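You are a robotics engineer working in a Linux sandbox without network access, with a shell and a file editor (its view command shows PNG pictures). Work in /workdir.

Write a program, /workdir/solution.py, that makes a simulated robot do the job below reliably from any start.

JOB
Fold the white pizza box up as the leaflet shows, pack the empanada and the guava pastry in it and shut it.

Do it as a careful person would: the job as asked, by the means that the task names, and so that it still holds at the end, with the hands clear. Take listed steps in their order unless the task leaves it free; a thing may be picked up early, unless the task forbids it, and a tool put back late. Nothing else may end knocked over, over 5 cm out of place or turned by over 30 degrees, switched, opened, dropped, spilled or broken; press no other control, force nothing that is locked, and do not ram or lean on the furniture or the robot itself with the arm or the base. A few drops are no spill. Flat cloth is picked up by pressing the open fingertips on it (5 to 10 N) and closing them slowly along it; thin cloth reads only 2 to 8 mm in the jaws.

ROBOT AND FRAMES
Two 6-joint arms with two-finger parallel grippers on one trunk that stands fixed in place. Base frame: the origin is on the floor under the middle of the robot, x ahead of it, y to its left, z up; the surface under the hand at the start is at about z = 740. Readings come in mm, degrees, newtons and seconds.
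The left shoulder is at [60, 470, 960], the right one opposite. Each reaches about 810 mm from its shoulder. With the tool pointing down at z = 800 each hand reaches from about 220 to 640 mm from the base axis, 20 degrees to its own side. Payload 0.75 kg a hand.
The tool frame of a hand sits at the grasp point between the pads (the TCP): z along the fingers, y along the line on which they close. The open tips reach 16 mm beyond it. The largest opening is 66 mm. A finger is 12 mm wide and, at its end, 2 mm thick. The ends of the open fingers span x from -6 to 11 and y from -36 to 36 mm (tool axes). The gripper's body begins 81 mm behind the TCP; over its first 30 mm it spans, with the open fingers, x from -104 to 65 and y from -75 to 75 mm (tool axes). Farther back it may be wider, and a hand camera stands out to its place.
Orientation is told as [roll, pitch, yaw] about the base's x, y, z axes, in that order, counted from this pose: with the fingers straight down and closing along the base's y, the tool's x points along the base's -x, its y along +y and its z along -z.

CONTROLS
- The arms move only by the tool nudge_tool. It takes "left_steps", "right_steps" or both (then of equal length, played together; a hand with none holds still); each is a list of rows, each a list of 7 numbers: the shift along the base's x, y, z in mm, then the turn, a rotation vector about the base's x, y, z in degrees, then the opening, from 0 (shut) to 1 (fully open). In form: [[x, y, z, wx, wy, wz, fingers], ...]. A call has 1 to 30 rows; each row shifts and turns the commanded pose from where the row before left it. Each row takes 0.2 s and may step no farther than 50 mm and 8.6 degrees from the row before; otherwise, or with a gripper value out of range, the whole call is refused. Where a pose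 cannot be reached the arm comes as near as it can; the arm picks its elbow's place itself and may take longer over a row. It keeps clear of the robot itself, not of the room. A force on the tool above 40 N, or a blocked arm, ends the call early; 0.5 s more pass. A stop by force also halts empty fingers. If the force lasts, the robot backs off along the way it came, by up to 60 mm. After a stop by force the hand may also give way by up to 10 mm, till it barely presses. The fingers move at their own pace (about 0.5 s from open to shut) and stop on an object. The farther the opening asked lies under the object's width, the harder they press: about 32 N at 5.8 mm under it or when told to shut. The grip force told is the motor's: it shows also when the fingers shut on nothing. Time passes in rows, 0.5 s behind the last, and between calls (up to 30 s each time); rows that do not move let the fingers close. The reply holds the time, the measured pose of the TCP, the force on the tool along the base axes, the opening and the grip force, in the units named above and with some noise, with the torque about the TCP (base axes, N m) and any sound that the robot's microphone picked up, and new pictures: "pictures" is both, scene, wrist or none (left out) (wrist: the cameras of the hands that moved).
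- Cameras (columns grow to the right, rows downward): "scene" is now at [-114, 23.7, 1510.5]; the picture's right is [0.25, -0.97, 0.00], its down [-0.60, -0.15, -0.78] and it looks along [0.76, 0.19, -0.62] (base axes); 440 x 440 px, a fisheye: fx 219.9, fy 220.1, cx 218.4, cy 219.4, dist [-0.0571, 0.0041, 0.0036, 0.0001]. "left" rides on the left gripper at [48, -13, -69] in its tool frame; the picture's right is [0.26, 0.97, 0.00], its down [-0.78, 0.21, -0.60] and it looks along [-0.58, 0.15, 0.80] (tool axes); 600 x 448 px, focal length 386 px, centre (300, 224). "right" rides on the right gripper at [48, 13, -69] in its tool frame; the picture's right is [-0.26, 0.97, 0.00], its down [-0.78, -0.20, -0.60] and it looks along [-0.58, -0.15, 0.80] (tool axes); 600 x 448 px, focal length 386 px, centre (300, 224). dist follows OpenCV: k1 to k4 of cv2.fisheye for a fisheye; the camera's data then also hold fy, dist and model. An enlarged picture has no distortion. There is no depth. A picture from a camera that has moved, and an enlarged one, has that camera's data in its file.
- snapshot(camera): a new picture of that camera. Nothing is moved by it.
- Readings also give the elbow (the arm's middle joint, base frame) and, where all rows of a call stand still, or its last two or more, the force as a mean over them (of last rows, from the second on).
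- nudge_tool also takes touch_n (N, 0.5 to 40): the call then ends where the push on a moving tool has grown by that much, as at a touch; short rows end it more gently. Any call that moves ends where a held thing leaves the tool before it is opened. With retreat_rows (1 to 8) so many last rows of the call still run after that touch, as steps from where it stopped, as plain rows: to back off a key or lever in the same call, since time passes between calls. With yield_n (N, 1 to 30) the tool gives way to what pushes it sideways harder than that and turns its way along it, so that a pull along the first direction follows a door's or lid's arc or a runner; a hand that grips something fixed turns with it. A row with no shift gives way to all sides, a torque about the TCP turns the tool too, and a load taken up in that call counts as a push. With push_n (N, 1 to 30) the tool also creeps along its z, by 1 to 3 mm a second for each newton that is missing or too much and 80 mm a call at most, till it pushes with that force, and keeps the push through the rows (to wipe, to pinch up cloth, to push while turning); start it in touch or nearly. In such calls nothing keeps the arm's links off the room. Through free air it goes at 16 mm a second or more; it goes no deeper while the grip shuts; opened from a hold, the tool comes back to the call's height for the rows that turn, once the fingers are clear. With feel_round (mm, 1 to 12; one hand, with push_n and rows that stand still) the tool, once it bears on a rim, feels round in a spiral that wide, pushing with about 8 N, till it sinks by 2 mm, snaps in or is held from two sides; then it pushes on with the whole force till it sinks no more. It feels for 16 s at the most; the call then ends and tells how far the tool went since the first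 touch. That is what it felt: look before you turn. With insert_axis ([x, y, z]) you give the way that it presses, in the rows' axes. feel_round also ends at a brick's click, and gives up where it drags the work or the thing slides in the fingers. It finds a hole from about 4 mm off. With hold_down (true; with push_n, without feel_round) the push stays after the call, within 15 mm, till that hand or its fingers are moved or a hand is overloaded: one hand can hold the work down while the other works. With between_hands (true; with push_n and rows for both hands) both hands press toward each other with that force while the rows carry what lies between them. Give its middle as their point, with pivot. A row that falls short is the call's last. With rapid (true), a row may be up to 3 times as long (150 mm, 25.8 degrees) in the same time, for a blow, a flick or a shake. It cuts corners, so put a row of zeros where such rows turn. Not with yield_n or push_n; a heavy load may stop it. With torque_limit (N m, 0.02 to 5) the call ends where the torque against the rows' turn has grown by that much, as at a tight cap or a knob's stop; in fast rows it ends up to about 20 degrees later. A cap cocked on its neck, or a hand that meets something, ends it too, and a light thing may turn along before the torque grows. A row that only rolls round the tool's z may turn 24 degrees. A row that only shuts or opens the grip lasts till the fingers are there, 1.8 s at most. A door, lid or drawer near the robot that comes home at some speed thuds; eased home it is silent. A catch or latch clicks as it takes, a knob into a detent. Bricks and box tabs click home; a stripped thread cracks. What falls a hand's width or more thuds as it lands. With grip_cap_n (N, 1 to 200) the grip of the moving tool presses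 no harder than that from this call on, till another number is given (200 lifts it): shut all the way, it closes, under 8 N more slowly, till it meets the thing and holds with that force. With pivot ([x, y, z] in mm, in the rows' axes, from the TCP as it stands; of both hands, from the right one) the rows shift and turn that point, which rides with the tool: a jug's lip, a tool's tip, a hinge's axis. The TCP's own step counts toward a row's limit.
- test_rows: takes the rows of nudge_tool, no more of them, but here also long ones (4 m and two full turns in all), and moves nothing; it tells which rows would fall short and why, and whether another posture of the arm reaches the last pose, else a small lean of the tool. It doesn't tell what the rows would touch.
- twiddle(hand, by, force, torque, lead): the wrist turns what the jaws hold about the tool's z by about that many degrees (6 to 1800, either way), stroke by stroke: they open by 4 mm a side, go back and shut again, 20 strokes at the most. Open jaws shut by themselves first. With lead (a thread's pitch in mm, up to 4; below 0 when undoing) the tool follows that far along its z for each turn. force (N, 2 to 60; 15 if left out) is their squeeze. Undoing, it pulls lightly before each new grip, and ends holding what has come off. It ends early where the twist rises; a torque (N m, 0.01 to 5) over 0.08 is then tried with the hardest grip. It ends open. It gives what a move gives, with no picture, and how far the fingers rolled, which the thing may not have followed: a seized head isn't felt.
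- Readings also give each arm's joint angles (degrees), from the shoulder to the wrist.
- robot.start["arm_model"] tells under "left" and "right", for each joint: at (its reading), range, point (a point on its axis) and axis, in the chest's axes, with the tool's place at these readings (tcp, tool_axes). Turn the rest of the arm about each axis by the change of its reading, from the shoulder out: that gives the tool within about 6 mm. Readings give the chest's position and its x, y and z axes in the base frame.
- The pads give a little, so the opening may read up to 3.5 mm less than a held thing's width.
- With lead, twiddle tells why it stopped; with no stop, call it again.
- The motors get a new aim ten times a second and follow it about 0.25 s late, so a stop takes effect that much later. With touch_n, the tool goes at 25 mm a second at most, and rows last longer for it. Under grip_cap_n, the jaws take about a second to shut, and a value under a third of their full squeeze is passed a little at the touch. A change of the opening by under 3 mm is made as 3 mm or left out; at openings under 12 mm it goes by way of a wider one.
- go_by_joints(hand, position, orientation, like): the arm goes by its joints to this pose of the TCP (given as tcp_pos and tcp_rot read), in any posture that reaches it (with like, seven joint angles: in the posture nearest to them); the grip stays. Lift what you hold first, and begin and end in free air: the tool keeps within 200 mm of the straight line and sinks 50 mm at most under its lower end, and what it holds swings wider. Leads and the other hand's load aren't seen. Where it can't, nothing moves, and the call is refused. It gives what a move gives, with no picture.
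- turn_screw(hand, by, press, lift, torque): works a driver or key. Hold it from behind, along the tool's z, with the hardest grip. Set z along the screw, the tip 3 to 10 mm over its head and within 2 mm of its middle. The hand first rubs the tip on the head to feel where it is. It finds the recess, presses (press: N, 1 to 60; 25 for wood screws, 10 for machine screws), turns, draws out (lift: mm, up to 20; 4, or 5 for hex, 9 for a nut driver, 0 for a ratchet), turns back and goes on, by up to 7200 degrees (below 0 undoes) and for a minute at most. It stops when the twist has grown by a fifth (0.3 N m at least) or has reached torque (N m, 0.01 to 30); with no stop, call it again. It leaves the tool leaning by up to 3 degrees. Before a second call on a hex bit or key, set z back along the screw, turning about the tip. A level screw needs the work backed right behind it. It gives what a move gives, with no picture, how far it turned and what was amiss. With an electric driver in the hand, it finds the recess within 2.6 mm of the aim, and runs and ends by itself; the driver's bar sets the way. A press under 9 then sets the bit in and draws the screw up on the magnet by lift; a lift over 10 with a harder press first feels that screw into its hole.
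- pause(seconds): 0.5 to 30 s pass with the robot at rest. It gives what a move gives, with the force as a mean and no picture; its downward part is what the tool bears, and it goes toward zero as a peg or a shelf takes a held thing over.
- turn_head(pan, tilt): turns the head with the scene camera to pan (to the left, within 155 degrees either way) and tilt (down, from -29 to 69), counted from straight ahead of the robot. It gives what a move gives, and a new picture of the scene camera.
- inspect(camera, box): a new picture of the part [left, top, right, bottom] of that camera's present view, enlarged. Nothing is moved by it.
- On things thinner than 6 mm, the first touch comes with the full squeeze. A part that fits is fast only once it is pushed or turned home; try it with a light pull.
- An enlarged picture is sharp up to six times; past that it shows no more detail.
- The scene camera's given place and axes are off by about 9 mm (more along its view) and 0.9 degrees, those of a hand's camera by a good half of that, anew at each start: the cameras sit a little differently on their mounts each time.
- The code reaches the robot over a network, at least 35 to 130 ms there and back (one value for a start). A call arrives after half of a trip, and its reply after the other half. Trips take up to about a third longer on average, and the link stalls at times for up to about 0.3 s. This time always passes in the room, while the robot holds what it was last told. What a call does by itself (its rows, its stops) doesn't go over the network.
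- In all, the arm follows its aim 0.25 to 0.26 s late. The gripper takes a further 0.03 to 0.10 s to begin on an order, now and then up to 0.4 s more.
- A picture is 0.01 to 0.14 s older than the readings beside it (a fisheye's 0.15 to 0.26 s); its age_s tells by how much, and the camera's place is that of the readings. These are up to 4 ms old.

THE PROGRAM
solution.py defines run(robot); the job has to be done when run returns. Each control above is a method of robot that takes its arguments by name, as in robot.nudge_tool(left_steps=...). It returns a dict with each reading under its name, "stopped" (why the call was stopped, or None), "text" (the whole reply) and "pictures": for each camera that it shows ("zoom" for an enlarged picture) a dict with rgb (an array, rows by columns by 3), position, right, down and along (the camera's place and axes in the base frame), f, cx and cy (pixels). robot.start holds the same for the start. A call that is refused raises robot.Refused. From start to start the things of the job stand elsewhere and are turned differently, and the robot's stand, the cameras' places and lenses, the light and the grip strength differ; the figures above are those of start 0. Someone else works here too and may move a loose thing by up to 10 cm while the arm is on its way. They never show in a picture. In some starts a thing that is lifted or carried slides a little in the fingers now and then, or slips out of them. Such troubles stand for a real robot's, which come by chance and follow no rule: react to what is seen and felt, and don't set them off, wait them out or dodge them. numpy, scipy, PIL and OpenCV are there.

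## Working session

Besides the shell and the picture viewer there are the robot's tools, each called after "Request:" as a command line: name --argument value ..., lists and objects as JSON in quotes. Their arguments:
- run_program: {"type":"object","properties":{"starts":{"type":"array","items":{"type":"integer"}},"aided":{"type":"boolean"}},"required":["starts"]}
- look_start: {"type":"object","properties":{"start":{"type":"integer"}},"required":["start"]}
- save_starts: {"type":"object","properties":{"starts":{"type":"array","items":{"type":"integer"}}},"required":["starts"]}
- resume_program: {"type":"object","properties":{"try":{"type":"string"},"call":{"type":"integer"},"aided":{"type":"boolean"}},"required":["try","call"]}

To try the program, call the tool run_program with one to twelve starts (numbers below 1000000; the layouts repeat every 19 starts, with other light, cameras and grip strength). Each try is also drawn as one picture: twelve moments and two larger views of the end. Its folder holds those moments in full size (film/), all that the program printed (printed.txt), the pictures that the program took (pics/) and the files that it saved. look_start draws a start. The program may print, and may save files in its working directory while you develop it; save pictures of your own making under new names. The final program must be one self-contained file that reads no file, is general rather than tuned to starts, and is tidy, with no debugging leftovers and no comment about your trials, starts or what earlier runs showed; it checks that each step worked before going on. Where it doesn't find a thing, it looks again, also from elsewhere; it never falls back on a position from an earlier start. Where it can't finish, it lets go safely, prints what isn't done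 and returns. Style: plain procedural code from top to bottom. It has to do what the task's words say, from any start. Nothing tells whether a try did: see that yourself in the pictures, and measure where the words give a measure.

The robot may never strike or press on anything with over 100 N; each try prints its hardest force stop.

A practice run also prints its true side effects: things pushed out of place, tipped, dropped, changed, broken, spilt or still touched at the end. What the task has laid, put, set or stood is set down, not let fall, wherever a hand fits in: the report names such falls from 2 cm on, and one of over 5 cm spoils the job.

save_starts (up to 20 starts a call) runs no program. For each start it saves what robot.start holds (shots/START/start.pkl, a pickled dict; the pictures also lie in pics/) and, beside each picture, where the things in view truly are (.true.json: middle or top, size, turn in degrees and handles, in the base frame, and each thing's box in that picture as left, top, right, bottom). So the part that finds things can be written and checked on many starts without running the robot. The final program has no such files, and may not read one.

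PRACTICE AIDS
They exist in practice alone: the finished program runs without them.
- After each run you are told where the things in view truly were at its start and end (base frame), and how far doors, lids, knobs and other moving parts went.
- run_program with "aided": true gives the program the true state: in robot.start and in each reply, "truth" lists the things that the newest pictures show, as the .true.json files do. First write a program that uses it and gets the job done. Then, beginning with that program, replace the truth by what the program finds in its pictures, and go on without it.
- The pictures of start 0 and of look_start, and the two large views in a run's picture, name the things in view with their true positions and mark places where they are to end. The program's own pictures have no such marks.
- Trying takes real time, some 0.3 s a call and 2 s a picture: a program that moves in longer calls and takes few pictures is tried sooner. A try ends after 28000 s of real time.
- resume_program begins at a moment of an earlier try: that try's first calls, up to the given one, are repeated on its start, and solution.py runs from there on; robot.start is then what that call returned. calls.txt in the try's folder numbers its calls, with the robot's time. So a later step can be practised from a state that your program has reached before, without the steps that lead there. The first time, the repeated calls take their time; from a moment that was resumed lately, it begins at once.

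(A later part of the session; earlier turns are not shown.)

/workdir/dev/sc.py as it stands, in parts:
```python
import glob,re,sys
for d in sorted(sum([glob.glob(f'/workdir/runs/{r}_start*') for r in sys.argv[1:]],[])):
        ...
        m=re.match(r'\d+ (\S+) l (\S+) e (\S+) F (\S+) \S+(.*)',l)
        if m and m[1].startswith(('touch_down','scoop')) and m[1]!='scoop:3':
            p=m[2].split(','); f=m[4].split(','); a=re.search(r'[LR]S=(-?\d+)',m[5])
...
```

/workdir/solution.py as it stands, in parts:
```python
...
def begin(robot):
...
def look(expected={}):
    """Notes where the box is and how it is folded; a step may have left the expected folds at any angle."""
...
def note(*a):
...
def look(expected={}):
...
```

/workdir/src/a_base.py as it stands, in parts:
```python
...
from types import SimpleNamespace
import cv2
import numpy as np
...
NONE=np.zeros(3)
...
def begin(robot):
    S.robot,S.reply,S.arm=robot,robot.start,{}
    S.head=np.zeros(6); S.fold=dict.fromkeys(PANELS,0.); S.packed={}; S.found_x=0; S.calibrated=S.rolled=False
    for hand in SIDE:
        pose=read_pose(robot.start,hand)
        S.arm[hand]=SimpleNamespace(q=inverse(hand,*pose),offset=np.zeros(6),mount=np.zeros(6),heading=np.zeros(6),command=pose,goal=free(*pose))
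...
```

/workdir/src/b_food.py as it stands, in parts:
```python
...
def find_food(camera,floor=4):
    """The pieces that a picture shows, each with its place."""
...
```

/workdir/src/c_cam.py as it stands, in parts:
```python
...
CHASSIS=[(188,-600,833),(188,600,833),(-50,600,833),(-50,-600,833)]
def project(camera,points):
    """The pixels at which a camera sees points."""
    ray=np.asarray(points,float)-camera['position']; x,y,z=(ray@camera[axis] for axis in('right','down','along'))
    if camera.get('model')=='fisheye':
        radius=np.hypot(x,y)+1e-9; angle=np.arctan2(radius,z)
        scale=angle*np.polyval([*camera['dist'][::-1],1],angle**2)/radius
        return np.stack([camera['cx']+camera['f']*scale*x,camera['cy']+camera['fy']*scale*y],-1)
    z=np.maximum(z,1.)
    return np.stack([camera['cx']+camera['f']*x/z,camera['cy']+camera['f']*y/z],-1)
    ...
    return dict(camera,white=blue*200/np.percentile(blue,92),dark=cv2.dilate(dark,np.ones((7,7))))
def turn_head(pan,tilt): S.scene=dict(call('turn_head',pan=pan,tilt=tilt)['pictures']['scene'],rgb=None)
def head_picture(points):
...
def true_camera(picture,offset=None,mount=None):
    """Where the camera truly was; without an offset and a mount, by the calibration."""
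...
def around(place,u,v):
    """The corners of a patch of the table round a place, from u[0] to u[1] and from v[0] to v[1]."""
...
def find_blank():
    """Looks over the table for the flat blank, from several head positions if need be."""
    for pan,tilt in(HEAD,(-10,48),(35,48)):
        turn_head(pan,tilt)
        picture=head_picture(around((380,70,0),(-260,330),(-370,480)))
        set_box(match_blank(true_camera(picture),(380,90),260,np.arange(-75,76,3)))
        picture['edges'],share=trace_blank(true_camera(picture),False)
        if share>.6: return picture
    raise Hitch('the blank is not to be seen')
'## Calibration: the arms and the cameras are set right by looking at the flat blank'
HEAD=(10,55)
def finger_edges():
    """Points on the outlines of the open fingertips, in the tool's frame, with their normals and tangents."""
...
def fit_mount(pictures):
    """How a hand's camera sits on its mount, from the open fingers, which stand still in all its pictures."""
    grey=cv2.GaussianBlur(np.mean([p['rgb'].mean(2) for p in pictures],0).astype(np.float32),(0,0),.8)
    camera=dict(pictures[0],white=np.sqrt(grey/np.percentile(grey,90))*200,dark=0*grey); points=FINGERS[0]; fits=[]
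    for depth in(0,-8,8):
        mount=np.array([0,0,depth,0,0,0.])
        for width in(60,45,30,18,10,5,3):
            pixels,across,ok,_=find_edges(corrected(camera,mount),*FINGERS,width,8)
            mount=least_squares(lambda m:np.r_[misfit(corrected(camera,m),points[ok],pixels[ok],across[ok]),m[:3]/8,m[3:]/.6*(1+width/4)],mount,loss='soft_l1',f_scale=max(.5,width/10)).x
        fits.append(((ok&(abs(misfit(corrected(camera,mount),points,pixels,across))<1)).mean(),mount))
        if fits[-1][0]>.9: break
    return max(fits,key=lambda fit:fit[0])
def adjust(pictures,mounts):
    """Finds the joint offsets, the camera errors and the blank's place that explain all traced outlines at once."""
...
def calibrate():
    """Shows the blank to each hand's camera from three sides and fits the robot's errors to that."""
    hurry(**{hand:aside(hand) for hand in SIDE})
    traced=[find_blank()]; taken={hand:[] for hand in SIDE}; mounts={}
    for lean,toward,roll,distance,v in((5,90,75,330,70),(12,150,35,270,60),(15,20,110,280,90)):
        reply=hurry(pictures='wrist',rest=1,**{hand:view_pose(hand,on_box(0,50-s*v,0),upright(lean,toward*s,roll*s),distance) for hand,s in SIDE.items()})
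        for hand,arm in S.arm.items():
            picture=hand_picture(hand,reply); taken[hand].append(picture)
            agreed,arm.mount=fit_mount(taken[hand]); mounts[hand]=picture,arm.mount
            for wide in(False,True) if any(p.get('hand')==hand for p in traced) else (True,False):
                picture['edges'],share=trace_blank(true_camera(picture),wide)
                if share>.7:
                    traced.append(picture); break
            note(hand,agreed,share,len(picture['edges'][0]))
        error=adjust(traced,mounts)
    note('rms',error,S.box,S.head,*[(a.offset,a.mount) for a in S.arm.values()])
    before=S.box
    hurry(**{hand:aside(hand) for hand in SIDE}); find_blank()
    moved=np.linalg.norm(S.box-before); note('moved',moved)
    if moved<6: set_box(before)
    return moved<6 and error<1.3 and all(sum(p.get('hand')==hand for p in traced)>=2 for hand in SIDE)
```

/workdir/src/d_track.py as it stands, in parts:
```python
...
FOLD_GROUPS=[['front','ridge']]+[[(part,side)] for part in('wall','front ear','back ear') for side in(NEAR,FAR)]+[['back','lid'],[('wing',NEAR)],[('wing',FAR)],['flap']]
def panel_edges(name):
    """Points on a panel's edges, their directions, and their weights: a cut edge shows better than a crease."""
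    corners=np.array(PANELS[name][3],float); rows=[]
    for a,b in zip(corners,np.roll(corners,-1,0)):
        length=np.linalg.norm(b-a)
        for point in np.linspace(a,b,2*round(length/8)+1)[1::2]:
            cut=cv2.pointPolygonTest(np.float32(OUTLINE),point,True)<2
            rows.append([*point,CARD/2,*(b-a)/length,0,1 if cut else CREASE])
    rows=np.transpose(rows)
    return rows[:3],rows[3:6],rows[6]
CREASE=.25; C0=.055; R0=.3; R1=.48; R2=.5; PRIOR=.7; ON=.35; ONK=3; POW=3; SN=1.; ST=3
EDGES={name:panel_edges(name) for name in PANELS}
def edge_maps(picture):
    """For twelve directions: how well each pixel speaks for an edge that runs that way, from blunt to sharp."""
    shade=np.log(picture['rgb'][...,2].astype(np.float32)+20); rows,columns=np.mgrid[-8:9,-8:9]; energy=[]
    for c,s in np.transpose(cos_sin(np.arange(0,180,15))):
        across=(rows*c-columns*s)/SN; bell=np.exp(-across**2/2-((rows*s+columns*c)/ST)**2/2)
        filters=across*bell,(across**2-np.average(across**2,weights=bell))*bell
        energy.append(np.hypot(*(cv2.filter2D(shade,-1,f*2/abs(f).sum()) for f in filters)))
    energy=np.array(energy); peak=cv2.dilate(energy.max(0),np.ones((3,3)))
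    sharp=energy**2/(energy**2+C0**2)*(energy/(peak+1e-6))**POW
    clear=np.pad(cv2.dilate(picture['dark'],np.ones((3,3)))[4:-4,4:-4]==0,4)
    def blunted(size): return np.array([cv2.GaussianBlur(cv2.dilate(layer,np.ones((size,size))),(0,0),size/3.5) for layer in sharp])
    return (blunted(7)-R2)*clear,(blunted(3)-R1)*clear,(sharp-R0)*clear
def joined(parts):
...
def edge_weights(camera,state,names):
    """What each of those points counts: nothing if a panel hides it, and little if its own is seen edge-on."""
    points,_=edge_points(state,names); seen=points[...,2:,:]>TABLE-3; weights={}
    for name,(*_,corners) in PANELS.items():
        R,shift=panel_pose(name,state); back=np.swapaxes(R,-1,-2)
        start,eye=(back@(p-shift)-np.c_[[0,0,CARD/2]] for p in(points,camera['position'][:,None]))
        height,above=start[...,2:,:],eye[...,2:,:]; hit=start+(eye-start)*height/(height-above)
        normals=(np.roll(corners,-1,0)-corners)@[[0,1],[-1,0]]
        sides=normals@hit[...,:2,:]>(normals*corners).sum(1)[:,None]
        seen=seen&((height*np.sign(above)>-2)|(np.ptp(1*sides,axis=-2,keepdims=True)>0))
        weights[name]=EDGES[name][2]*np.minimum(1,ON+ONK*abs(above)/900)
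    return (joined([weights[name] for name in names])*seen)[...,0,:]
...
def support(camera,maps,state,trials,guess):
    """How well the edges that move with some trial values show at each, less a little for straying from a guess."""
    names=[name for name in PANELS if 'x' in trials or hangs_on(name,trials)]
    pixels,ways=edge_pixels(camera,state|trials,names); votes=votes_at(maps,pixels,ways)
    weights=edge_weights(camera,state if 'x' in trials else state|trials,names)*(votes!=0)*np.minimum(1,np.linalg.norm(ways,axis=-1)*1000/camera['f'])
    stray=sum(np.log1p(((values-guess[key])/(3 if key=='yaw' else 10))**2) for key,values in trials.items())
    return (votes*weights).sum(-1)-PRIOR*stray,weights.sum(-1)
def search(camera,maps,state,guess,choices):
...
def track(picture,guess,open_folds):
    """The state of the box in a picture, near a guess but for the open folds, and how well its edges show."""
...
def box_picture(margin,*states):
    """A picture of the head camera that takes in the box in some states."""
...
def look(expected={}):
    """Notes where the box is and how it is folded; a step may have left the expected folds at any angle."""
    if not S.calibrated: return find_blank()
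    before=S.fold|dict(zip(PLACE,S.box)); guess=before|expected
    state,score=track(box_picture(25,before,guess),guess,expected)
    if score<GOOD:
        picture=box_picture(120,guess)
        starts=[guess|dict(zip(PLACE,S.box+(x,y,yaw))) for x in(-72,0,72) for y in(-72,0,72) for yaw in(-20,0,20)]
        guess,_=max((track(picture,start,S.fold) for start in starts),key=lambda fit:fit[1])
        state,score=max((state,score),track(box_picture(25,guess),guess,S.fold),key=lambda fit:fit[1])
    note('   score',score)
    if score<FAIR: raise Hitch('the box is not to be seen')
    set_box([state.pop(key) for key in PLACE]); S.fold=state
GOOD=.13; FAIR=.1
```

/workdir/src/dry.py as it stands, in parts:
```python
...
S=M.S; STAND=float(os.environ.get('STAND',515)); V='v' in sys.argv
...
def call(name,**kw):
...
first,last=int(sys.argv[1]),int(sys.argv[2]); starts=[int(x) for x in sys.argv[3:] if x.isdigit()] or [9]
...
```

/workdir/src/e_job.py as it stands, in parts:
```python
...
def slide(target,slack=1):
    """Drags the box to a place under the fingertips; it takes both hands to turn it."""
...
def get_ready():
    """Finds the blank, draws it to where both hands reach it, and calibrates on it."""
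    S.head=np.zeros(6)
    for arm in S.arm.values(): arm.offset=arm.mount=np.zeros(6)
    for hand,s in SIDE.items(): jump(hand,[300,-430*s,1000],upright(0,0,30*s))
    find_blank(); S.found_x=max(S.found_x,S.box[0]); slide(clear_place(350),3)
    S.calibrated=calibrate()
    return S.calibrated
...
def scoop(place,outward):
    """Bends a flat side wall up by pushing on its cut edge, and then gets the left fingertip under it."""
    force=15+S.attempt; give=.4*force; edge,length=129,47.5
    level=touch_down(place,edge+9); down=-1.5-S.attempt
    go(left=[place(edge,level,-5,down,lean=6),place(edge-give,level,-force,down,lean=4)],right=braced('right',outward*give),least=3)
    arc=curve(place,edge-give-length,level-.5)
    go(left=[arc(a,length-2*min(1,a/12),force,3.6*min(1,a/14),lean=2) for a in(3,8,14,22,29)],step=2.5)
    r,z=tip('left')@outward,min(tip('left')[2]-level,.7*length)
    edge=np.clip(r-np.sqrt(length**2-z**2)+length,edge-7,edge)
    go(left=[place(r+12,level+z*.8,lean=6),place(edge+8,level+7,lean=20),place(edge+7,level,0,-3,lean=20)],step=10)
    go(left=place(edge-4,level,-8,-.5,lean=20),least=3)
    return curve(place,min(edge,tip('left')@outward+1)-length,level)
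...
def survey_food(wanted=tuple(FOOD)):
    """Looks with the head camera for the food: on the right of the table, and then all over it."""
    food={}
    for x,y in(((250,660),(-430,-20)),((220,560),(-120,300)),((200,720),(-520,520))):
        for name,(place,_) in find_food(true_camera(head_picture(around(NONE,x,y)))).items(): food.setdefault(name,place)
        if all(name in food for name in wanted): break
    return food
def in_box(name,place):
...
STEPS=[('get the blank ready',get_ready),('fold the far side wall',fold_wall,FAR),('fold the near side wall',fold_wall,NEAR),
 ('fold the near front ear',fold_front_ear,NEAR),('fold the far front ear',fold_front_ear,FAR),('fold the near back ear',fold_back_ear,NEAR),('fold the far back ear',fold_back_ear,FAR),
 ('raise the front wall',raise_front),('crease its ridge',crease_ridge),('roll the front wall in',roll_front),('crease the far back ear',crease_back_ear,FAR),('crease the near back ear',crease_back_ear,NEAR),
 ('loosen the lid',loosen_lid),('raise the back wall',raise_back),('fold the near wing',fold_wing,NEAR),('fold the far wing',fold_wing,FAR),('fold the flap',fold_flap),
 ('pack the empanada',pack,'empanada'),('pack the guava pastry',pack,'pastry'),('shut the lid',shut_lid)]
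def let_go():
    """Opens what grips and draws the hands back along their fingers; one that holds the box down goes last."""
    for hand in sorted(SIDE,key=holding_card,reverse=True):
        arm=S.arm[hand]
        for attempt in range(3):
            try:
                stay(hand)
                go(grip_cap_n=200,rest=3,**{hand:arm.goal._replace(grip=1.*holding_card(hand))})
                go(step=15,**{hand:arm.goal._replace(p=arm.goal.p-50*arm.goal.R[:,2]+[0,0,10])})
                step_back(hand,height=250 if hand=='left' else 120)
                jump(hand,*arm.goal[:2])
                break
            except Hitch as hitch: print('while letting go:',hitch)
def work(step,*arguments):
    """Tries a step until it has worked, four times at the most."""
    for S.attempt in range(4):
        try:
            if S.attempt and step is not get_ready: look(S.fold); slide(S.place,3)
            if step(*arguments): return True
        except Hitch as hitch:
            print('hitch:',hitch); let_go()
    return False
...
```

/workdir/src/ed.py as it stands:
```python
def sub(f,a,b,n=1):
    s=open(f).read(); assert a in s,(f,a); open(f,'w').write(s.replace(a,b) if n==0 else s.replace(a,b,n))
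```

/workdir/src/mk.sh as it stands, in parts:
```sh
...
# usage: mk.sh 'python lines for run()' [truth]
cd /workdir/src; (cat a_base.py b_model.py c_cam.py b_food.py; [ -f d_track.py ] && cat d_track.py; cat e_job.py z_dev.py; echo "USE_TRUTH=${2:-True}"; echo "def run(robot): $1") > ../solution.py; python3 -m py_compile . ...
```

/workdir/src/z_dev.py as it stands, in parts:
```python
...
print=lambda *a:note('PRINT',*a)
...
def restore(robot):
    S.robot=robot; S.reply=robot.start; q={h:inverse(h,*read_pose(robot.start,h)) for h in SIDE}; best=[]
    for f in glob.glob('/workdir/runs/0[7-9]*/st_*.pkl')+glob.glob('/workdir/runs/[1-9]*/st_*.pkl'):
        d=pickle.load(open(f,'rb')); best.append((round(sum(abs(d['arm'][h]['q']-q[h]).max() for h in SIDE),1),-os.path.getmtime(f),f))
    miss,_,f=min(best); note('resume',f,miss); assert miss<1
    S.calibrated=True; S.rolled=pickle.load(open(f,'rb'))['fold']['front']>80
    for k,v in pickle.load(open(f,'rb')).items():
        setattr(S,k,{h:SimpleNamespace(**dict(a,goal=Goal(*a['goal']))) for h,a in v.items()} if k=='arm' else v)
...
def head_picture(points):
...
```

```bash
cd /workdir; sed -i "s/ and m\[1\]!='scoop:3'/ and m[1]!='touch_down:2'/" dev/sc.py; python3 dev/sc.py 093; grep -h "HITCH" runs/093*/log.txt | cut -c1-150
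```

```text
093 22  1 136,-4|-2,7         136,-4|-3,10        126,-4|24,-2        109,20|6,-3>9       127,-4|-11,9        122,-2|23,-3>11     ['84']
093 22  2 -139,-2|-1,4        -139,-4|-1,7        -139,-4|-3,10       -127,-4|-25,7       -116,18|-17,-6>26   -127,-3|1,7>7       -121,-3|-17,8       ['88', '86']
093 25  1 137,-1|-9,11        127,-1|27,-4        119,24|22,-3>31     131,-1|-12,14>10    123,-1|20,-3        ['85']
093 25  2 -138,-2|-1,4        -138,-2|-5,10       -125,-2|-22,6       -116,19|-15,-6>26   -127,-1|-2,12>8     -120,-1|-13,4       ['89', '85']
093 31  1 137,-0|2,14         126,-0|26,-6        113,25|8,-4>9       127,0|-12,12        124,1|20,-3         ['83']
093 31  2 -138,0|-0,19        -124,0|-22,4        -116,24|-16,-5>29   -129,1|-2,12>8      -120,1|-14,5        ['88', '83']
093 32  1 137,-2|4,14         128,-2|27,-2        102,21|6,-2>8       128,-1|-13,13       124,0|24,-3         ['82']
093 32  2 -137,-1|-3,8        -126,-1|-24,9       -116,21|-18,-4>28   -127,-1|-2,12>8     -120,-1|-15,8       ['90', '83']
093 41  1 136,-3|-8,9         125,-4|25,-3        117,21|21,-3>30     130,-4|-13,13>9     121,-3|20,-3        ['84']
093 41  2 -140,-3|-4,5        -140,-3|-5,11       -130,-3|-28,10      -117,19|-19,-4>28   -128,-3|-2,10>9     -122,-3|-20,10      ['89', '85']
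093 50  1 139,0|-11,13        128,1|27,-3         120,25|23,-3>30     133,1|-10,13>9      124,1|11,-3         ['82']
093 50  2 -139,1|-5,15        -124,1|-22,4        -117,24|-17,-4>29   -128,2|-1,9>9       -121,2|-14,4        ['89', '81']
```

```bash
cd /workdir/src; cp -r /workdir/src /workdir/bak/src_0400; cat > /tmp/x.py <<'E'
from ed import sub
f='e_job.py'
sub(f,"""    edge=np.clip(r-np.sqrt(length**2-z**2)+length,edge-7,edge)
    go(left=[place(r+12,level+z*.8,lean=6),place(edge+8,level+7,lean=20),place(edge+7,level,0,-3,lean=20)],step=10)
""","""    go(left=[place(max(r+12,edge),level+z*.8,lean=6),place(edge+7,level+7,lean=20),place(edge+6,level,0,-3,lean=20)],step=10)
    edge=np.clip(r-np.sqrt(length**2-z**2)+length,edge-7,edge)
""")
sub(f,"""    \"\"\"Looks with the head camera for the food: on the right of the table, and then all over it.\"\"\"
    food={}
    for x,y in(((250,660),(-430,-20)),((220,560),(-120,300)),((200,720),(-520,520))):
        for name,(place,_) in find_food(true_camera(head_picture(around(NONE,x,y)))).items(): food.setdefault(name,place)
        if all(name in food for name in wanted): break
    return food""","""    \"\"\"Looks for the food: on the right of the table, then all over it, and then with the head turned elsewhere.\"\"\"
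    food={}; right,middle,whole=((250,660),(-430,-20)),((220,560),(-120,300)),((200,720),(-520,520))
    for view,patch in[(S.home,right),(S.home,middle),(S.home,whole)]+[(view,whole) for view in VIEWS[1:]]:
        turn_head(view)
        for name,(place,_) in find_food(true_camera(head_picture(around(NONE,*patch)))).items(): food.setdefault(name,place)
        if all(name in food for name in wanted): break
    turn_head(S.home)
    return food""")
sub(f,"    S.head=np.zeros(6)\n    for arm","    S.head=np.zeros(6)\n    for arm")
f='c_cam.py'
sub(f,"def turn_head(pan,tilt): S.scene=dict(call('turn_head',pan=pan,tilt=tilt)['pictures']['scene'],rgb=None)","""def turn_head(view):
    \"\"\"Turns the head to a pan and a tilt, unless it is there, and notes where its camera is.\"\"\"
    if view!=S.view:
        S.scene=dict(call('turn_head',pan=view[0],tilt=view[1])['pictures']['scene'],rgb=None); S.view=view""")
sub(f,"""    for pan,tilt in(HEAD,(-10,48),(35,48)):
        turn_head(pan,tilt)
""","""    for S.home in VIEWS:
        turn_head(S.home)
""")
sub(f,"HEAD=(10,55)\n","")
sub(f,"def project(","'# The pan and tilt of the head for looking over the table, the best first.'\nVIEWS=[(10,55),(-10,48),(35,48)]\ndef project(")
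sub('a_base.py',"S.calibrated=S.rolled=False","S.view=None; S.calibrated=S.rolled=False")
f='d_track.py'
sub(f,"CREASE=.25; C0=.055; R0=.3; R1=.48; R2=.5; PRIOR=.7; ON=.35; ONK=3; POW=3; SN=1.; ST=3\n","")
sub(f,"else CREASE]","else .25]")
sub(f,"across=(rows*c-columns*s)/SN; bell=np.exp(-across**2/2-((rows*s+columns*c)/ST)**2/2)","across,along=rows*c-columns*s,rows*s+columns*c; bell=np.exp(-across**2/2-(along/3)**2/2)")
sub(f,"(energy**2+C0**2)*(energy/(peak+1e-6))**POW","(energy**2+FAINT_EDGE**2)*(energy/(peak+1e-6))**3")
sub(f,"(blunted(7)-R2)*clear,(blunted(3)-R1)*clear,(sharp-R0)*clear","(blunted(7)-.5)*clear,(blunted(3)-.48)*clear,(sharp-.3)*clear")
sub(f,"ON+ONK*abs(above)/900",".35+abs(above)/300")
sub(f,"-PRIOR*stray","-.7*stray")
sub(f,"GOOD=.13; FAIR=.1","")
sub(f,"def panel_edges(","'# The contrast at which an edge counts half, and the scores from which a fit is beyond doubt or will do.'\nFAINT_EDGE=.055\nSURE_FIT,FAIR_FIT=.13,.1\ndef panel_edges(")
sub(f,"""    if score<GOOD:
        picture=""","""    for view in[S.home]+VIEWS[1:]:
        if score>=(SURE_FIT if view==S.home else FAIR_FIT): break
        turn_head(view); picture=""")
sub(f,"""        guess,_=max((track(picture,start,S.fold) for start in starts),key=lambda fit:fit[1])
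        state,score=max((state,score),track(box_picture(25,guess),guess,S.fold),key=lambda fit:fit[1])""","""        found,_=max((track(picture,start,S.fold) for start in starts),key=lambda fit:fit[1])
        turn_head(S.home)
        state,score=max((state,score),track(box_picture(25,found),found,S.fold),key=lambda fit:fit[1])""")
sub(f,"if score<FAIR:","if score<FAIR_FIT:")
sub('z_dev.py',"    S.calibrated=True; S.rolled=","    S.view=S.home=(10,55); S.calibrated=True; S.rolled=")
E
PYTHONPATH=.:$PYTHONPATH python3 /tmp/x.py; grep -n "HEAD\b" *.py | cut -c1-100; ./mk.sh "dev_run(robot,None,19,4)" False; STAND=520 python3 dry.py 0 19 9 | tail -1
cat > final.py <<'E'
"""Builds the clean solution from the sources: drops the notes, lays the code out and wraps long lines."""
import ast,io,re,sys,tokenize
W=118
src=''.join(open(f'/workdir/src/{n}.py').read()+'\n' for n in('a_base','b_model','c_cam','b_food','d_track','e_job'))
class Strip(ast.NodeTransformer):
    def visit_Expr(self,n): return None if isinstance(n.value,ast.Call) and getattr(n.value.func,'id','')=='note' else n
tree=Strip().visit(ast.parse(src)); ast.fix_missing_locations(tree)
def is_comment(n): return isinstance(n,ast.Expr) and isinstance(n.value,ast.Constant) and str(n.value.value).startswith('#')
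def spots(text):
    """the places where a line may break: (offset, depth, rank, stack of open brackets)"""
    out=[]; stack=[]; prev=None; lam=[]
    for t in tokenize.generate_tokens(io.StringIO(text).readline):
        s,c=t.string,t.start[1]
        if t.type in(tokenize.NEWLINE,tokenize.NL,tokenize.ENDMARKER): continue
        if prev is not None and text[c-1]==' ':
            rank=None
            if prev.string==',' and not(lam and lam[-1]==len(stack)): rank=1
            elif t.type==tokenize.NAME and s in('for','if','else'): rank=0
            elif t.type==tokenize.NAME and s in('and','or'): rank=1.5
            elif t.type==tokenize.OP and s in('+','-','|','&') and (prev.type!=tokenize.OP or prev.string in')]}') and text[c+1]==' ': rank=2
            elif t.type==tokenize.OP and s in('*','/','@') and text[c+1]==' ': rank=3
            if rank is not None: out.append((c,len(stack),rank,tuple(stack)))
        if t.type==tokenize.NAME and s in('lambda','for'): lam.append(len(stack))
        if lam and lam[-1]==len(stack) and s in(':','in'): lam.pop()
        if t.type==tokenize.OP and s in'([{': stack.append(c)
        if t.type==tokenize.OP and s in')]}': stack.pop()
        prev=t
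    return out
def wrap(line):
    """the cheapest way to break a line inside its brackets, each continuation under its open bracket"""
    if len(line)<=W or line.lstrip().startswith(('"""','#')): return line
    ind=len(line)-len(line.lstrip()); text=line[ind:]
    def solve(text):
        P=[p for p in spots(text) if p[1]]; best={}
        def go(start,col,cols):
            if col+len(text)-start<=W: return 0,[(col,text[start:])]
            key=(start,col,tuple(sorted(cols.items())))
            if key in best: return best[key]
            options=[]
            for c,depth,rank,stack in P:
                if c<=start or col+c-1-start>W: continue
                new={b:cols.get(b,col+b-start+1) for b in stack}; at=new[stack[-1]]
                cost,rest=go(c,at,new)
                options.append((cost+6+5*depth+1.5*rank+max(0,at-45)*.15+(W-(col+c-start))*.03,[(col,text[start:c-1])]+rest))
            best[key]=min(options,key=lambda o:o[0],default=(1e6,[(col,text[start:])])); return best[key]
        return go(0,ind,{})
    options=[solve(text)]
    m=re.match(r'(return |if |[\w\.\[\]\', ]+ [-+|&]?= )(.*?)(:?)$',text)
    if m and any(p[1]==0 and p[0]>len(m[1]) for p in spots(text)):
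        cost,rows=solve(f'{m[1]}({m[2]}){m[3]}'); options.append((cost+.5,rows))
    cost,rows=min(options,key=lambda o:o[0])
    return '\n'.join(' '*c+t for c,t in rows)
def tidy(code):
    code=re.sub(r'\b(for|in) \((\w+(?:, \w+)+)\) in',r'\1 \2 in',code)
    lines=code.split('\n'); out=[]; doc=False; defs=[]
    for i,l in enumerate(lines):
        if not l.strip() and not doc: continue
        ind=len(l)-len(l.lstrip())
        if not doc:
            closed=False
            while defs and ind<=defs[-1]: defs.pop(); closed=True
            nested=l.lstrip().startswith('def ') and ind>0
            if (closed or nested) and not(out and out[-1].lstrip().startswith(('def ','"""')) or out and out[-1].endswith('"""')): out.append('')
            if nested: defs.append(ind)
        out.append(l if doc else wrap(l))
        if l.count('"""')%2: doc=not doc
    return '\n'.join(out)
out=''; last=None
for i,n in enumerate(tree.body):
    kind='doc' if i==0 else 'section' if is_comment(n) and n.value.value.startswith('##') else 'comment' if is_comment(n) else 'def' if isinstance(n,(ast.FunctionDef,ast.ClassDef)) else 'import' if isinstance(n,(ast.Import,ast.ImportFrom)) else 'plain'
    if kind=='doc': text='"""'+n.value.value+'"""'
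    elif kind=='section': text=('# ---- '+n.value.value[3:]+' ').ljust(W,'-')
    elif kind=='comment': text=n.value.value
    else: text=tidy(ast.unparse(n))
    gap=0 if last in(None,'comment') else 2 if 'def' in(kind,last) or kind=='section' else 1 if last=='section' or kind=='comment' or text=='import cv2' or (last=='import')!=(kind=='import') and last!='doc' else 0
    out+='\n'*gap+text+'\n'; last=kind
tree.body=[n for n in tree.body if not is_comment(n)]
assert ast.dump(ast.parse(out))==ast.dump(tree)
open(sys.argv[1],'w').write(out); print(len(out.split('\n')),'lines;',[l[:60] for l in out.split('\n') if len(l)>W+2])
E
python3 final.py /tmp/clean.py; python3 -m pyflakes /tmp/clean.py 2>&1 | head
```

```text
start 9 time 539
1786 lines; []
python3.13: No module named pyflakes
```

```bash
cd /workdir/src; sed -n '1,45p;1215,1300p' /tmp/clean.py; grep -c "" /tmp/clean.py; grep -n "agreed\|note\|import " /tmp/clean.py
```

```text
"""Folds a pizza box from its flat blank, packs an empanada and a guava pastry in it and shuts it.

Lengths are in mm, angles in degrees, forces in N. Places on the box are (u, v, z): from the middle of its
floor, u runs away from the robot, v toward the lid and z up from the table.
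"""
from collections import namedtuple
from types import SimpleNamespace

import cv2
import numpy as np
from scipy.ndimage import map_coordinates
from scipy.optimize import least_squares
from scipy.spatial.transform import Rotation

# What the program has learnt so far: the arms, the cameras, the place of the box and its folds.
S = SimpleNamespace()


class Hitch(Exception):
    """A move was stopped, or something is not as the step needs it."""


# ---- Geometry and the arms -----------------------------------------------------------------------------------------

TABLE = 740.0
CARD = 2.9
SIDE = {'left': -1.0, 'right': 1.0}
DOWN = np.diag([-1.0, 1, -1])
NONE = np.zeros(3)
JOINT_RANGE = np.array([[-174, -103, 14, -174, -104, -174], [174, 69.6, 177, 174, 125.5, 174]])
JOINT_STIFFNESS = np.array([170, 210, 450, 75, 190, 17]) * 1000.0


def turn(vector):
    return Rotation.from_rotvec(np.array(vector, float), degrees=True).as_matrix()


def turn_vector(matrix):
    return Rotation.from_matrix(matrix).as_rotvec(degrees=True)


def cos_sin(angle):
    return (np.cos(np.radians(angle)), np.sin(np.radians(angle)))


    look({name: 87})
    return S.fold[name] > 81 - 4 * S.attempt


def fold_back_ear(side):
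    """The left hand takes a back ear from above and turns it in."""
    name = ('back ear', side)
    pin('right', 0, -128, 15, tilted(0, 25))

    def grip(angle, opening, z=47):
        return ear_arc(side, 1, aim(0, 0, side * (angle - 90)), opening)(angle, z, 30)

    start = S.fold[name]
    hurry(left=[grip(start, 0.7, 100), grip(start, 0.7)])
    go(left=grip(start, 0), rest=2)
    go(left=[grip(a, 0) for a in np.linspace(start, 108, 6)[1:]], swing=8, rest=4)
    go(left=[grip(85, 0), grip(62, 0)], swing=8)
    go(left=grip(62, 0.6), rest=1)
    step_back('left')
    look({name: 58})
    return S.fold[name] > 40


# ---- The front wall, which rolls over the ears ---------------------------------------------------------------------

WORK_PLACE = [331, 80, 2]
ROLLED = {name: 90 for group in FOLD_GROUPS[:5] for name in group}


def ray(angle):
    c, s = cos_sin(angle)
    return np.array([-c, s])


def on_front(wall, along, out=1.5):
    """(v, z) of a point on the outside of the front wall when that is raised by an angle."""
    return [-86.3, CARD / 2] + along * ray(wall) + out * ray(wall - 90)


def on_inner(wall, curl, along, out=1.5):
    """The same for the inner wall, which is curled over by a further angle."""
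    return on_front(wall, 48.2,
                    0) + 6.5 * ray(wall + curl / 2) + along * ray(wall + curl) + out * ray(wall + curl - 90)


def prong(point, lean, push=(0, 0), gap=66, finger=-1, u=0):
    """The right hand's goal with its outer (-1) or inner (1) fingertip at a point (v, z)."""
    return at((u, *point), aim(lean, 90), gap / 66, finger, (0, *push))


def hold_behind():
    """The left hand holds the floor down while the right one works on the front wall."""
    pin('left', 0, 42, 14, tilted(3, -26))


def lane():
    """Where along the inner wall's edge a finger can lie low without touching the food before it."""
    pieces = [in_box(name, place) for name, place in survey_food().items()]
    spans = [points[points[:, 1] > -300, 0] for points in pieces if points[:, 1].max() > -268]
    return max(range(-50, 51, 5), key=lambda u: min([28] + [max(span.min() - u, u - span.max()) for span in spans])
               - abs(u) / 50)


def front_is_up():
    return S.fold['front'] + 2 * S.fold['ridge'] > 32


def raise_front():
    """The left hand lifts the box by its far wall, so that a right finger gets under the front wall and raises it."""
    if front_is_up():
        return True
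    step_back('right')
    u = lane()
    lean = 90 - S.fold['wall', FAR]

    def grip(z, opening, tilt=0, force=0):
        return at((81.5 + 22 * np.tan(np.radians(lean)), 5, z), aim(lean + tilt, 180, -90), opening,
                  push=(0, 0, -force))

    hurry(left=[raised('left', 90), grip(90, 0.5), grip(62, 0.5)],
          right=[prong((-202, z), 45, u=u) for z in (75, 25)])
    look_again()
    go(left=grip(22, 0.5), right=prong((-202, 7), 45, u=u), step=12)
    go(left=grip(22, 0), rest=2)
    if not holding_card('left'):
        raise Hitch('the far wall is not in the jaws')
1785
6:from collections import namedtuple
7:from types import SimpleNamespace
9:import cv2
10:import numpy as np
11:from scipy.ndimage import map_coordinates
12:from scipy.optimize import least_squares
13:from scipy.spatial.transform import Rotation
133:    """Uses a control of the robot and notes its readings."""
461:    """Turns the head to a pan and a tilt, unless it is there, and notes where its camera is."""
690:            agreed, arm.mount = fit_mount(taken[hand])
```

```bash
cd /workdir/src; cat > /tmp/x.py <<'E'
from ed import sub
sub('c_cam.py',"return max(fits,key=lambda fit:fit[0])\ndef adjust","return max(fits,key=lambda fit:fit[0])[1]\ndef adjust")
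sub('c_cam.py',"agreed,arm.mount=fit_mount","arm.mount=fit_mount")
sub('c_cam.py',"note(hand,agreed,share","note(hand,share")
f='e_job.py'
s=open(f).read(); a=s.index('def work'); 
s=s[:a]+'''def work(what,step,*arguments):
    """Tries a step until it has worked, four times at the most."""
    for S.attempt in range(4):
        try:
            if S.attempt and step is not get_ready: look(S.fold); slide(S.place,3)
            if step(*arguments): return True
            print(f'Could not yet {what}.')
        except(Hitch,ValueError,IndexError,cv2.error) as hitch:
            print(f'Could not yet {what}: {hitch}'); let_go()
    return False
def run(robot):
    """Works through the steps in the leaflet's order, and stops at one that cannot be done."""
    begin(robot)
    for done,step in enumerate(STEPS):
        if not work(*step):
            let_go(); print('Not done:',', '.join(what for what,*_ in STEPS[done:])); return
    print('The box is folded, packed and shut.')
'''
s=s.replace("print('while letting go:',hitch)","print(f'While the {hand} hand let go: {hitch}')")
open(f,'w').write(s)
f='final.py'
sub(f,"options.append((cost+.5,rows))","options.append((cost+.5-4*(len(rows)-1),rows))")
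sub(f,"    lines=code.split('\\n');","    code='\\n'.join(map(bare,code.split('\\n')))\n    lines=code.split('\\n');")
sub(f,"def tidy(code):","""def bare(line):
    m=re.match(r"(\\s*(?:return |[\\w\\.\\[\\]', ]+ = ))\\((.*)\\)$",line)
    if m and len(line)<=W:
        try:
            old,new=(ast.parse(x,mode='eval').body for x in(f'({m[2]})',m[2]))
            if isinstance(new,ast.Tuple) and len(new.elts)>1: return m[1]+m[2]
        except SyntaxError: pass
    return line
def tidy(code):""")
E
PYTHONPATH=.:$PYTHONPATH python3 /tmp/x.py; python3 final.py /workdir/solution.py; cd ..; python3 - <<'E'
import ast,builtins,symtable
src=open('solution.py').read(); top=symtable.symtable(src,'s','exec'); names={s.get_name() for s in top.get_symbols() if s.is_assigned() or s.is_imported() or s.is_namespace()}; used=set()
def walk(t):
    for s in t.get_symbols():
        if s.is_referenced() and (s.is_global()):
            used.add(s.get_name())
            if s.get_name() not in names and not hasattr(builtins,s.get_name()): print('undefined',t.get_name(),s.get_name())
        if t is not top and s.is_local() and not s.is_referenced() and s.get_name()!='_' and not any(s.get_name() in [x.get_name() for x in c.get_symbols()] for c in t.get_children()): print('unused local',t.get_name(),s.get_name())
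    for c in t.get_children(): walk(c)
walk(top); print('unused',names-used)
E
cp solution.py bak/clean_0410.py
```

```text
1788 lines; []
unused local in_steps step
unused local in_steps swing
unused local in_steps i
unused local go i
unused local genexpr .0
unused local genexpr .0
unused local genexpr .0
unused local shifted R
unused local around v
unused local genexpr .0
unused local genexpr .0
unused local genexpr .0
unused local finger_edges start
unused local finger_edges along
unused local finger_edges normal
unused local calibrate lean
unused local calibrate toward
unused local calibrate roll
unused local calibrate distance
unused local calibrate v
unused local genexpr .0
unused local genexpr .0
unused local food_points c
unused local food_points s
unused local genexpr .0
unused local find_food floor
unused local find_food pixels
unused local genexpr .0
unused local blunted size
unused local joined states
unused local genexpr .0
unused local edge_points state
unused local genexpr .0
unused local genexpr .0
unused local genexpr .0
unused local search best
unused local genexpr .0
unused local polish guess
unused local track open_folds
unused local near state
unused local near step
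unused local near count
unused local box_picture points
unused local genexpr .0
unused local press u
unused local press v
unused local press force
unused local press R
unused local step_back height
unused local drag push
unused local drag leads
unused local genexpr .0
unused local genexpr .0
unused local genexpr .0
unused local slide foot
unused local scoop arc
unused local crease_ridge most
unused local genexpr .0
unused local roll_front clasp
unused local genexpr .0
unused local genexpr .0
unused local genexpr attempt
unused local genexpr .0
unused local pack attempt
unused local genexpr .0
unused local let_go attempt
unused local genexpr .0
unused {'run', 'panel_edges', 'food_points'}
```

Request:
run_program --starts '[100,101,102,103,104,105,106,107,108,109]' --aided false

```text
start 100: the program ran to its end; ended at 716 s after 336 calls; force stops 0; side effects: none; picture: runs/094_start100/film.png
truly, at the start (base frame, mm): white pizza box middle [305.0, 177.0, 741.0], turned 43.0 degrees; empanada middle [463.0, -180.0, 755.0], turned 101.0 degrees; white pizza box inside top [304.0, 178.0, 743.0], turned 43.0 degrees; guava pastry middle [364.0, -189.0, 755.0], turned 91.0 degrees; white pizza box front wall middle [381.0, 96.0, 741.0], turned to -0.0 degrees (shut 90.0, open 0.0); white pizza box wall top middle [400.0, 76.0, 741.0], turned to -0.0 degrees (shut 90.0, open 0.0); white pizza box left side middle [228.0, 105.0, 741.0], turned to 0.0 degrees (shut 90.0, open 0.0); white pizza box left front ear middle [305.0, 23.0, 741.0], turned to -0.0 degrees (shut 90.0, open 0.0); white pizza box inner wall middle [418.0, 56.0, 741.0], turned to -0.0 degrees (shut 90.0, open 0.0); white pizza box right side middle [382.0, 249.0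, 741.0], turned to -0.0 degrees (shut 90.0, open 0.0); white pizza box right front ear middle [459.0, 167.0, 741.0], turned to -0.0 degrees (shut 90.0, open 0.0); small baking sheet middle [413.0, -185.0, 744.0], turned 95.0 degrees; white pizza box back wall middle [229.0, 258.0, 741.0], turned to -0.0 degrees (shut 90.0, open 0.0); white pizza box right back ear middle [307.0, 329.0, 741.0], turned to 0.0 degrees (shut 90.0, open 0.0); white pizza box lid middle [157.0, 335.0, 741.0], turned to -0.0 degrees (shut 90.0, open 0.0); pizza box leaflet middle [686.0, 86.0, 873.0], turned -83.0 degrees
truly, at the end (base frame, mm): white pizza box middle [334.0, 76.0, 741.0], turned 0.0 degrees; empanada middle [303.0, 74.0, 754.0], turned -90.0 degrees; white pizza box inside top [334.0, 78.0, 743.0], turned 0.0 degrees; guava pastry middle [366.0, 70.0, 754.0], turned 90.0 degrees; small baking sheet middle [421.0, -181.0, 744.0], turned 95.0 degrees; white pizza box back wall middle [335.0, 164.0, 766.0], turned to 87.3 degrees (shut 90.0, open 0.0); white pizza box right back ear middle [389.0, 160.0, 766.0], turned to 89.4 degrees (shut 90.0, open 0.0); white pizza box left back ear middle [280.0, 160.0, 766.0], turned to 89.4 degrees (shut 90.0, open 0.0); white pizza box lid middle [334.0, 84.0, 789.0], turned to 92.8 degrees (shut 90.0, open 0.0); white pizza box right lid wing middle [412.0, 80.0, 771.0], turned to 88.5 degrees (shut 90.0, open 0.0); white pizza box right side middle [416.0, 76.0, 766.0], turned to 89.6 degrees (shut 90.0, open 0.0); white pizza box left lid wing middle [257.0, 81.0, 771.0], turned to 89.1 degrees (shut 90.0, open 0.0); white pizza box left side middle [253.0, 77.0, 766.0], turned to 89.6 degrees (shut 90.0, open 0.0); sauce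 lid middle [430.0, 702.0, 754.0], turned -90.0 degrees; white pizza box wall top middle [334.0, -7.0, 790.0], turned to 82.6 degrees (shut 90.0, open 0.0); white pizza box front wall middle [334.0, -10.0, 766.0], turned to 89.4 degrees (shut 90.0, open 0.0)
truly, parts that move: white pizza box front wall turns from 90 (shut) to 0 (open) degrees: -0 at the start, -5 to 91 on the way, 89.4 at the end; white pizza box wall top turns from 90 (shut) to 0 (open) degrees: -0 at the start, -0.1 to 98 on the way, 82.6 at the end; white pizza box left side turns from 90 (shut) to 0 (open) degrees: 0 at the start, 0 to 147.1 on the way, 89.6 at the end; white pizza box left front ear turns from 90 (shut) to 0 (open) degrees: -0 at the start, -29.6 to 144.3 on the way, 89.6 at the end; white pizza box inner wall turns from 90 (shut) to 0 (open) degrees: -0 at the start, -0 to 108.3 on the way, 96.5 at the end; white pizza box right side turns from 90 (shut) to 0 (open) degrees: -0 at the start, -0 to 142.7 on the way, 89.6 at the end; white pizza box right front ear turns from 90 (shut) to 0 (open) degrees: -0 at the start, -18.2 to 139.4 on the way, 89.6 at the end; white pizza box back wall turns from 90 (shut) to 0 (open) degrees: -0 at the start, -0.2 to 90.5 on the way, 87.3 at the end
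Could not yet loosen the lid.
Could not yet pack the empanada: stopped in row 14 (right hand): the held thing left the tool; the commanded pose is now the measured one
Could not yet pack the guava pastry: the pastry has been moved
The box is folded, packed and shut.

start 101: the program ran to its end; ended at 657 s after 297 calls; force stops 0; side effects: none; picture: runs/094_start101/film.png
truly, at the start (base frame, mm): white pizza box middle [354.0, 127.0, 741.0], turned 26.0 degrees; empanada middle [369.0, -212.0, 755.0], turned -63.0 degrees; white pizza box inside top [354.0, 128.0, 743.0], turned 26.0 degrees; guava pastry middle [462.0, -176.0, 755.0], turned -73.0 degrees; small baking sheet middle [415.0, -194.0, 744.0], turned -69.0 degrees; white pizza box left side middle [259.0, 80.0, 741.0], turned to 0.0 degrees (shut 90.0, open 0.0); white pizza box front wall middle [403.0, 27.0, 741.0], turned to -0.0 degrees (shut 90.0, open 0.0); white pizza box left front ear middle [309.0, -21.0, 741.0], turned to -0.0 degrees (shut 90.0, open 0.0); white pizza box wall top middle [415.0, 3.0, 741.0], turned to -0.0 degrees (shut 90.0, open 0.0); white pizza box back wall middle [306.0, 226.0, 741.0], turned to -0.0 degrees (shut 90.0, open 0.0); white pizza box right side middle [449.0, 173.0, 741.0], turned to 0.0 degrees (shut 90.0, open 0.0); white pizza box inner wall middle [427.0, -22.0, 741.0], turned to 0.0 degrees (shut 90.0, open 0.0); white pizza box left back ear middle [211.0, 179.0, 741.0], turned to 0.0 degrees (shut 90.0, open 0.0); white pizza box right front ear middle [499.0, 72.0, 741.0], turned to -0.0 degrees (shut 90.0, open 0.0); white pizza box right back ear middle [401.0, 272.0, 741.0], turned to 0.0 degrees (shut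 90.0, open 0.0); white pizza box lid middle [259.0, 321.0, 741.0], turned to 0.0 degrees (shut 90.0, open 0.0)
truly, at the end (base frame, mm): white pizza box middle [324.0, 71.0, 741.0], turned -1.0 degrees; empanada middle [291.0, 68.0, 754.0], turned -91.0 degrees; white pizza box inside top [324.0, 73.0, 743.0], turned -1.0 degrees; guava pastry middle [355.0, 66.0, 754.0], turned -91.0 degrees; small baking sheet middle [416.0, -194.0, 744.0], turned -69.0 degrees; white pizza box back wall middle [325.0, 159.0, 766.0], turned to 87.3 degrees (shut 90.0, open 0.0); white pizza box right back ear middle [380.0, 154.0, 766.0], turned to 89.5 degrees (shut 90.0, open 0.0); white pizza box left back ear middle [270.0, 155.0, 766.0], turned to 89.4 degrees (shut 90.0, open 0.0); white pizza box lid middle [324.0, 78.0, 790.0], turned to 92.4 degrees (shut 90.0, open 0.0); white pizza box right lid wing middle [402.0, 74.0, 771.0], turned to 88.1 degrees (shut 90.0, open 0.0); white pizza box left lid wing middle [247.0, 76.0, 771.0], turned to 89.8 degrees (shut 90.0, open 0.0); white pizza box right side middle [406.0, 70.0, 766.0], turned to 89.6 degrees (shut 90.0, open 0.0); white pizza box left side middle [242.0, 72.0, 766.0], turned to 89.6 degrees (shut 90.0, open 0.0); sauce lid middle [430.0, 702.0, 754.0], turned -90.0 degrees; white pizza box wall top middle [323.0, -13.0, 790.0], turned to 84.8 degrees (shut 90.0, open 0.0); white pizza box front wall middle [323.0, -16.0, 766.0], turned to 89.4 degrees (shut 90.0, open 0.0)
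truly, parts that move: white pizza box left side turns from 90 (shut) to 0 (open) degrees: 0 at the start, 0 to 147.9 on the way, 89.6 at the end; white pizza box front wall turns from 90 (shut) to 0 (open) degrees: -0 at the start, -0.2 to 90.5 on the way, 89.4 at the end; white pizza box left front ear turns from 90 (shut) to 0 (open) degrees: -0 at the start, -33.1 to 146.4 on the way, 89.6 at the end; white pizza box wall top turns from 90 (shut) to 0 (open) degrees: -0 at the start, -0 to 98.5 on the way, 84.8 at the end; white pizza box back wall turns from 90 (shut) to 0 (open) degrees: -0 at the start, -0.6 to 90.7 on the way, 87.3 at the end; white pizza box right side turns from 90 (shut) to 0 (open) degrees: 0 at the start, 0 to 143.2 on the way, 89.6 at the end; white pizza box inner wall turns from 90 (shut) to 0 (open) degrees: 0 at the start, 0 to 107.8 on the way, 94.3 at the end; white pizza box left back ear turns from 90 (shut) to 0 (open) degrees: 0 at the start, -33 to 152.2 on the way, 89.4 at the end
The box is folded, packed and shut.

start 102: the program ran to its end; ended at 235 s after 98 calls; force stops 0; side effects: none; picture: runs/094_start102/film.png
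truly, at the start (base frame, mm): white pizza box middle [339.0, 181.0, 741.0], turned -19.0 degrees; empanada middle [492.0, -68.0, 755.0], turned 139.0 degrees; white pizza box inside top [339.0, 183.0, 743.0], turned -19.0 degrees; guava pastry middle [418.0, -136.0, 755.0], turned 129.0 degrees; white pizza box back wall middle [375.0, 286.0, 741.0], turned to -0.0 degrees (shut 90.0, open 0.0); white pizza box inner wall middle [285.0, 25.0, 741.0], turned to 0.0 degrees (shut 90.0, open 0.0); small baking sheet middle [455.0, -102.0, 744.0], turned 133.0 degrees; white pizza box right front ear middle [402.0, 41.0, 741.0], turned to -0.0 degrees (shut 90.0, open 0.0); white pizza box wall top middle [294.0, 51.0, 741.0], turned to -0.0 degrees (shut 90.0, open 0.0); white pizza box right back ear middle [474.0, 251.0, 741.0], turned to 0.0 degrees (shut 90.0, open 0.0); white pizza box left back ear middle [275.0, 320.0, 741.0], turned to 0.0 degrees (shut 90.0, open 0.0); white pizza box lid middle [409.0, 386.0, 741.0], turned to 0.0 degrees (shut 90.0, open 0.0); white pizza box front wall middle [303.0, 77.0, 741.0], turned to -0.0 degrees (shut 90.0, open 0.0); white pizza box right side middle [439.0, 147.0, 741.0], turned to 0.0 degrees (shut 90.0, open 0.0); white pizza box left side middle [239.0, 216.0, 741.0], turned to 0.0 degrees (shut 90.0, open 0.0); white pizza box right lid wing middle [501.0, 357.0, 741.0], turned to 0.0 degrees (shut 90.0, open 0.0)
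truly, at the end (base frame, mm): white pizza box middle [402.0, 193.0, 741.0], turned -13.0 degrees; empanada middle [492.0, -68.0, 755.0], turned 138.0 degrees; white pizza box inside top [402.0, 195.0, 743.0], turned -13.0 degrees; guava pastry middle [418.0, -136.0, 755.0], turned 128.0 degrees; white pizza box left back ear middle [337.0, 320.0, 764.0], turned to -11.5 degrees (shut 90.0, open 0.0); white pizza box left lid wing middle [357.0, 428.0, 742.0], turned to 0.2 degrees (shut 90.0, open 0.0); white pizza box lid middle [450.0, 404.0, 742.0], turned to -0.0 degrees (shut 90.0, open 0.0); white pizza box back wall middle [426.0, 301.0, 742.0], turned to 0.0 degrees (shut 90.0, open 0.0); white pizza box left side middle [318.0, 212.0, 765.0], turned to 78.5 degrees (shut 90.0, open 0.0); white pizza box right back ear middle [509.0, 282.0, 765.0], turned to -0.3 degrees (shut 90.0, open 0.0); white pizza box lid flap middle [472.0, 502.0, 741.0], turned to -0.0 degrees (shut 90.0, open 0.0); white pizza box right lid wing middle [544.0, 386.0, 742.0], turned to 0.3 degrees (shut 90.0, open 0.0); small baking sheet middle [455.0, -102.0, 744.0], turned 132.0 degrees; white pizza box right side middle [484.0, 174.0, 765.0], turned to 82.1 degrees (shut 90.0, open 0.0); white pizza box left front ear middle [318.0, 109.0, 770.0], turned to 54.1 degrees (shut 90.0, open 0.0); white pizza box front wall middle [377.0, 85.0, 742.0], turned to 0.2 degrees (shut 90.0, open 0.0)
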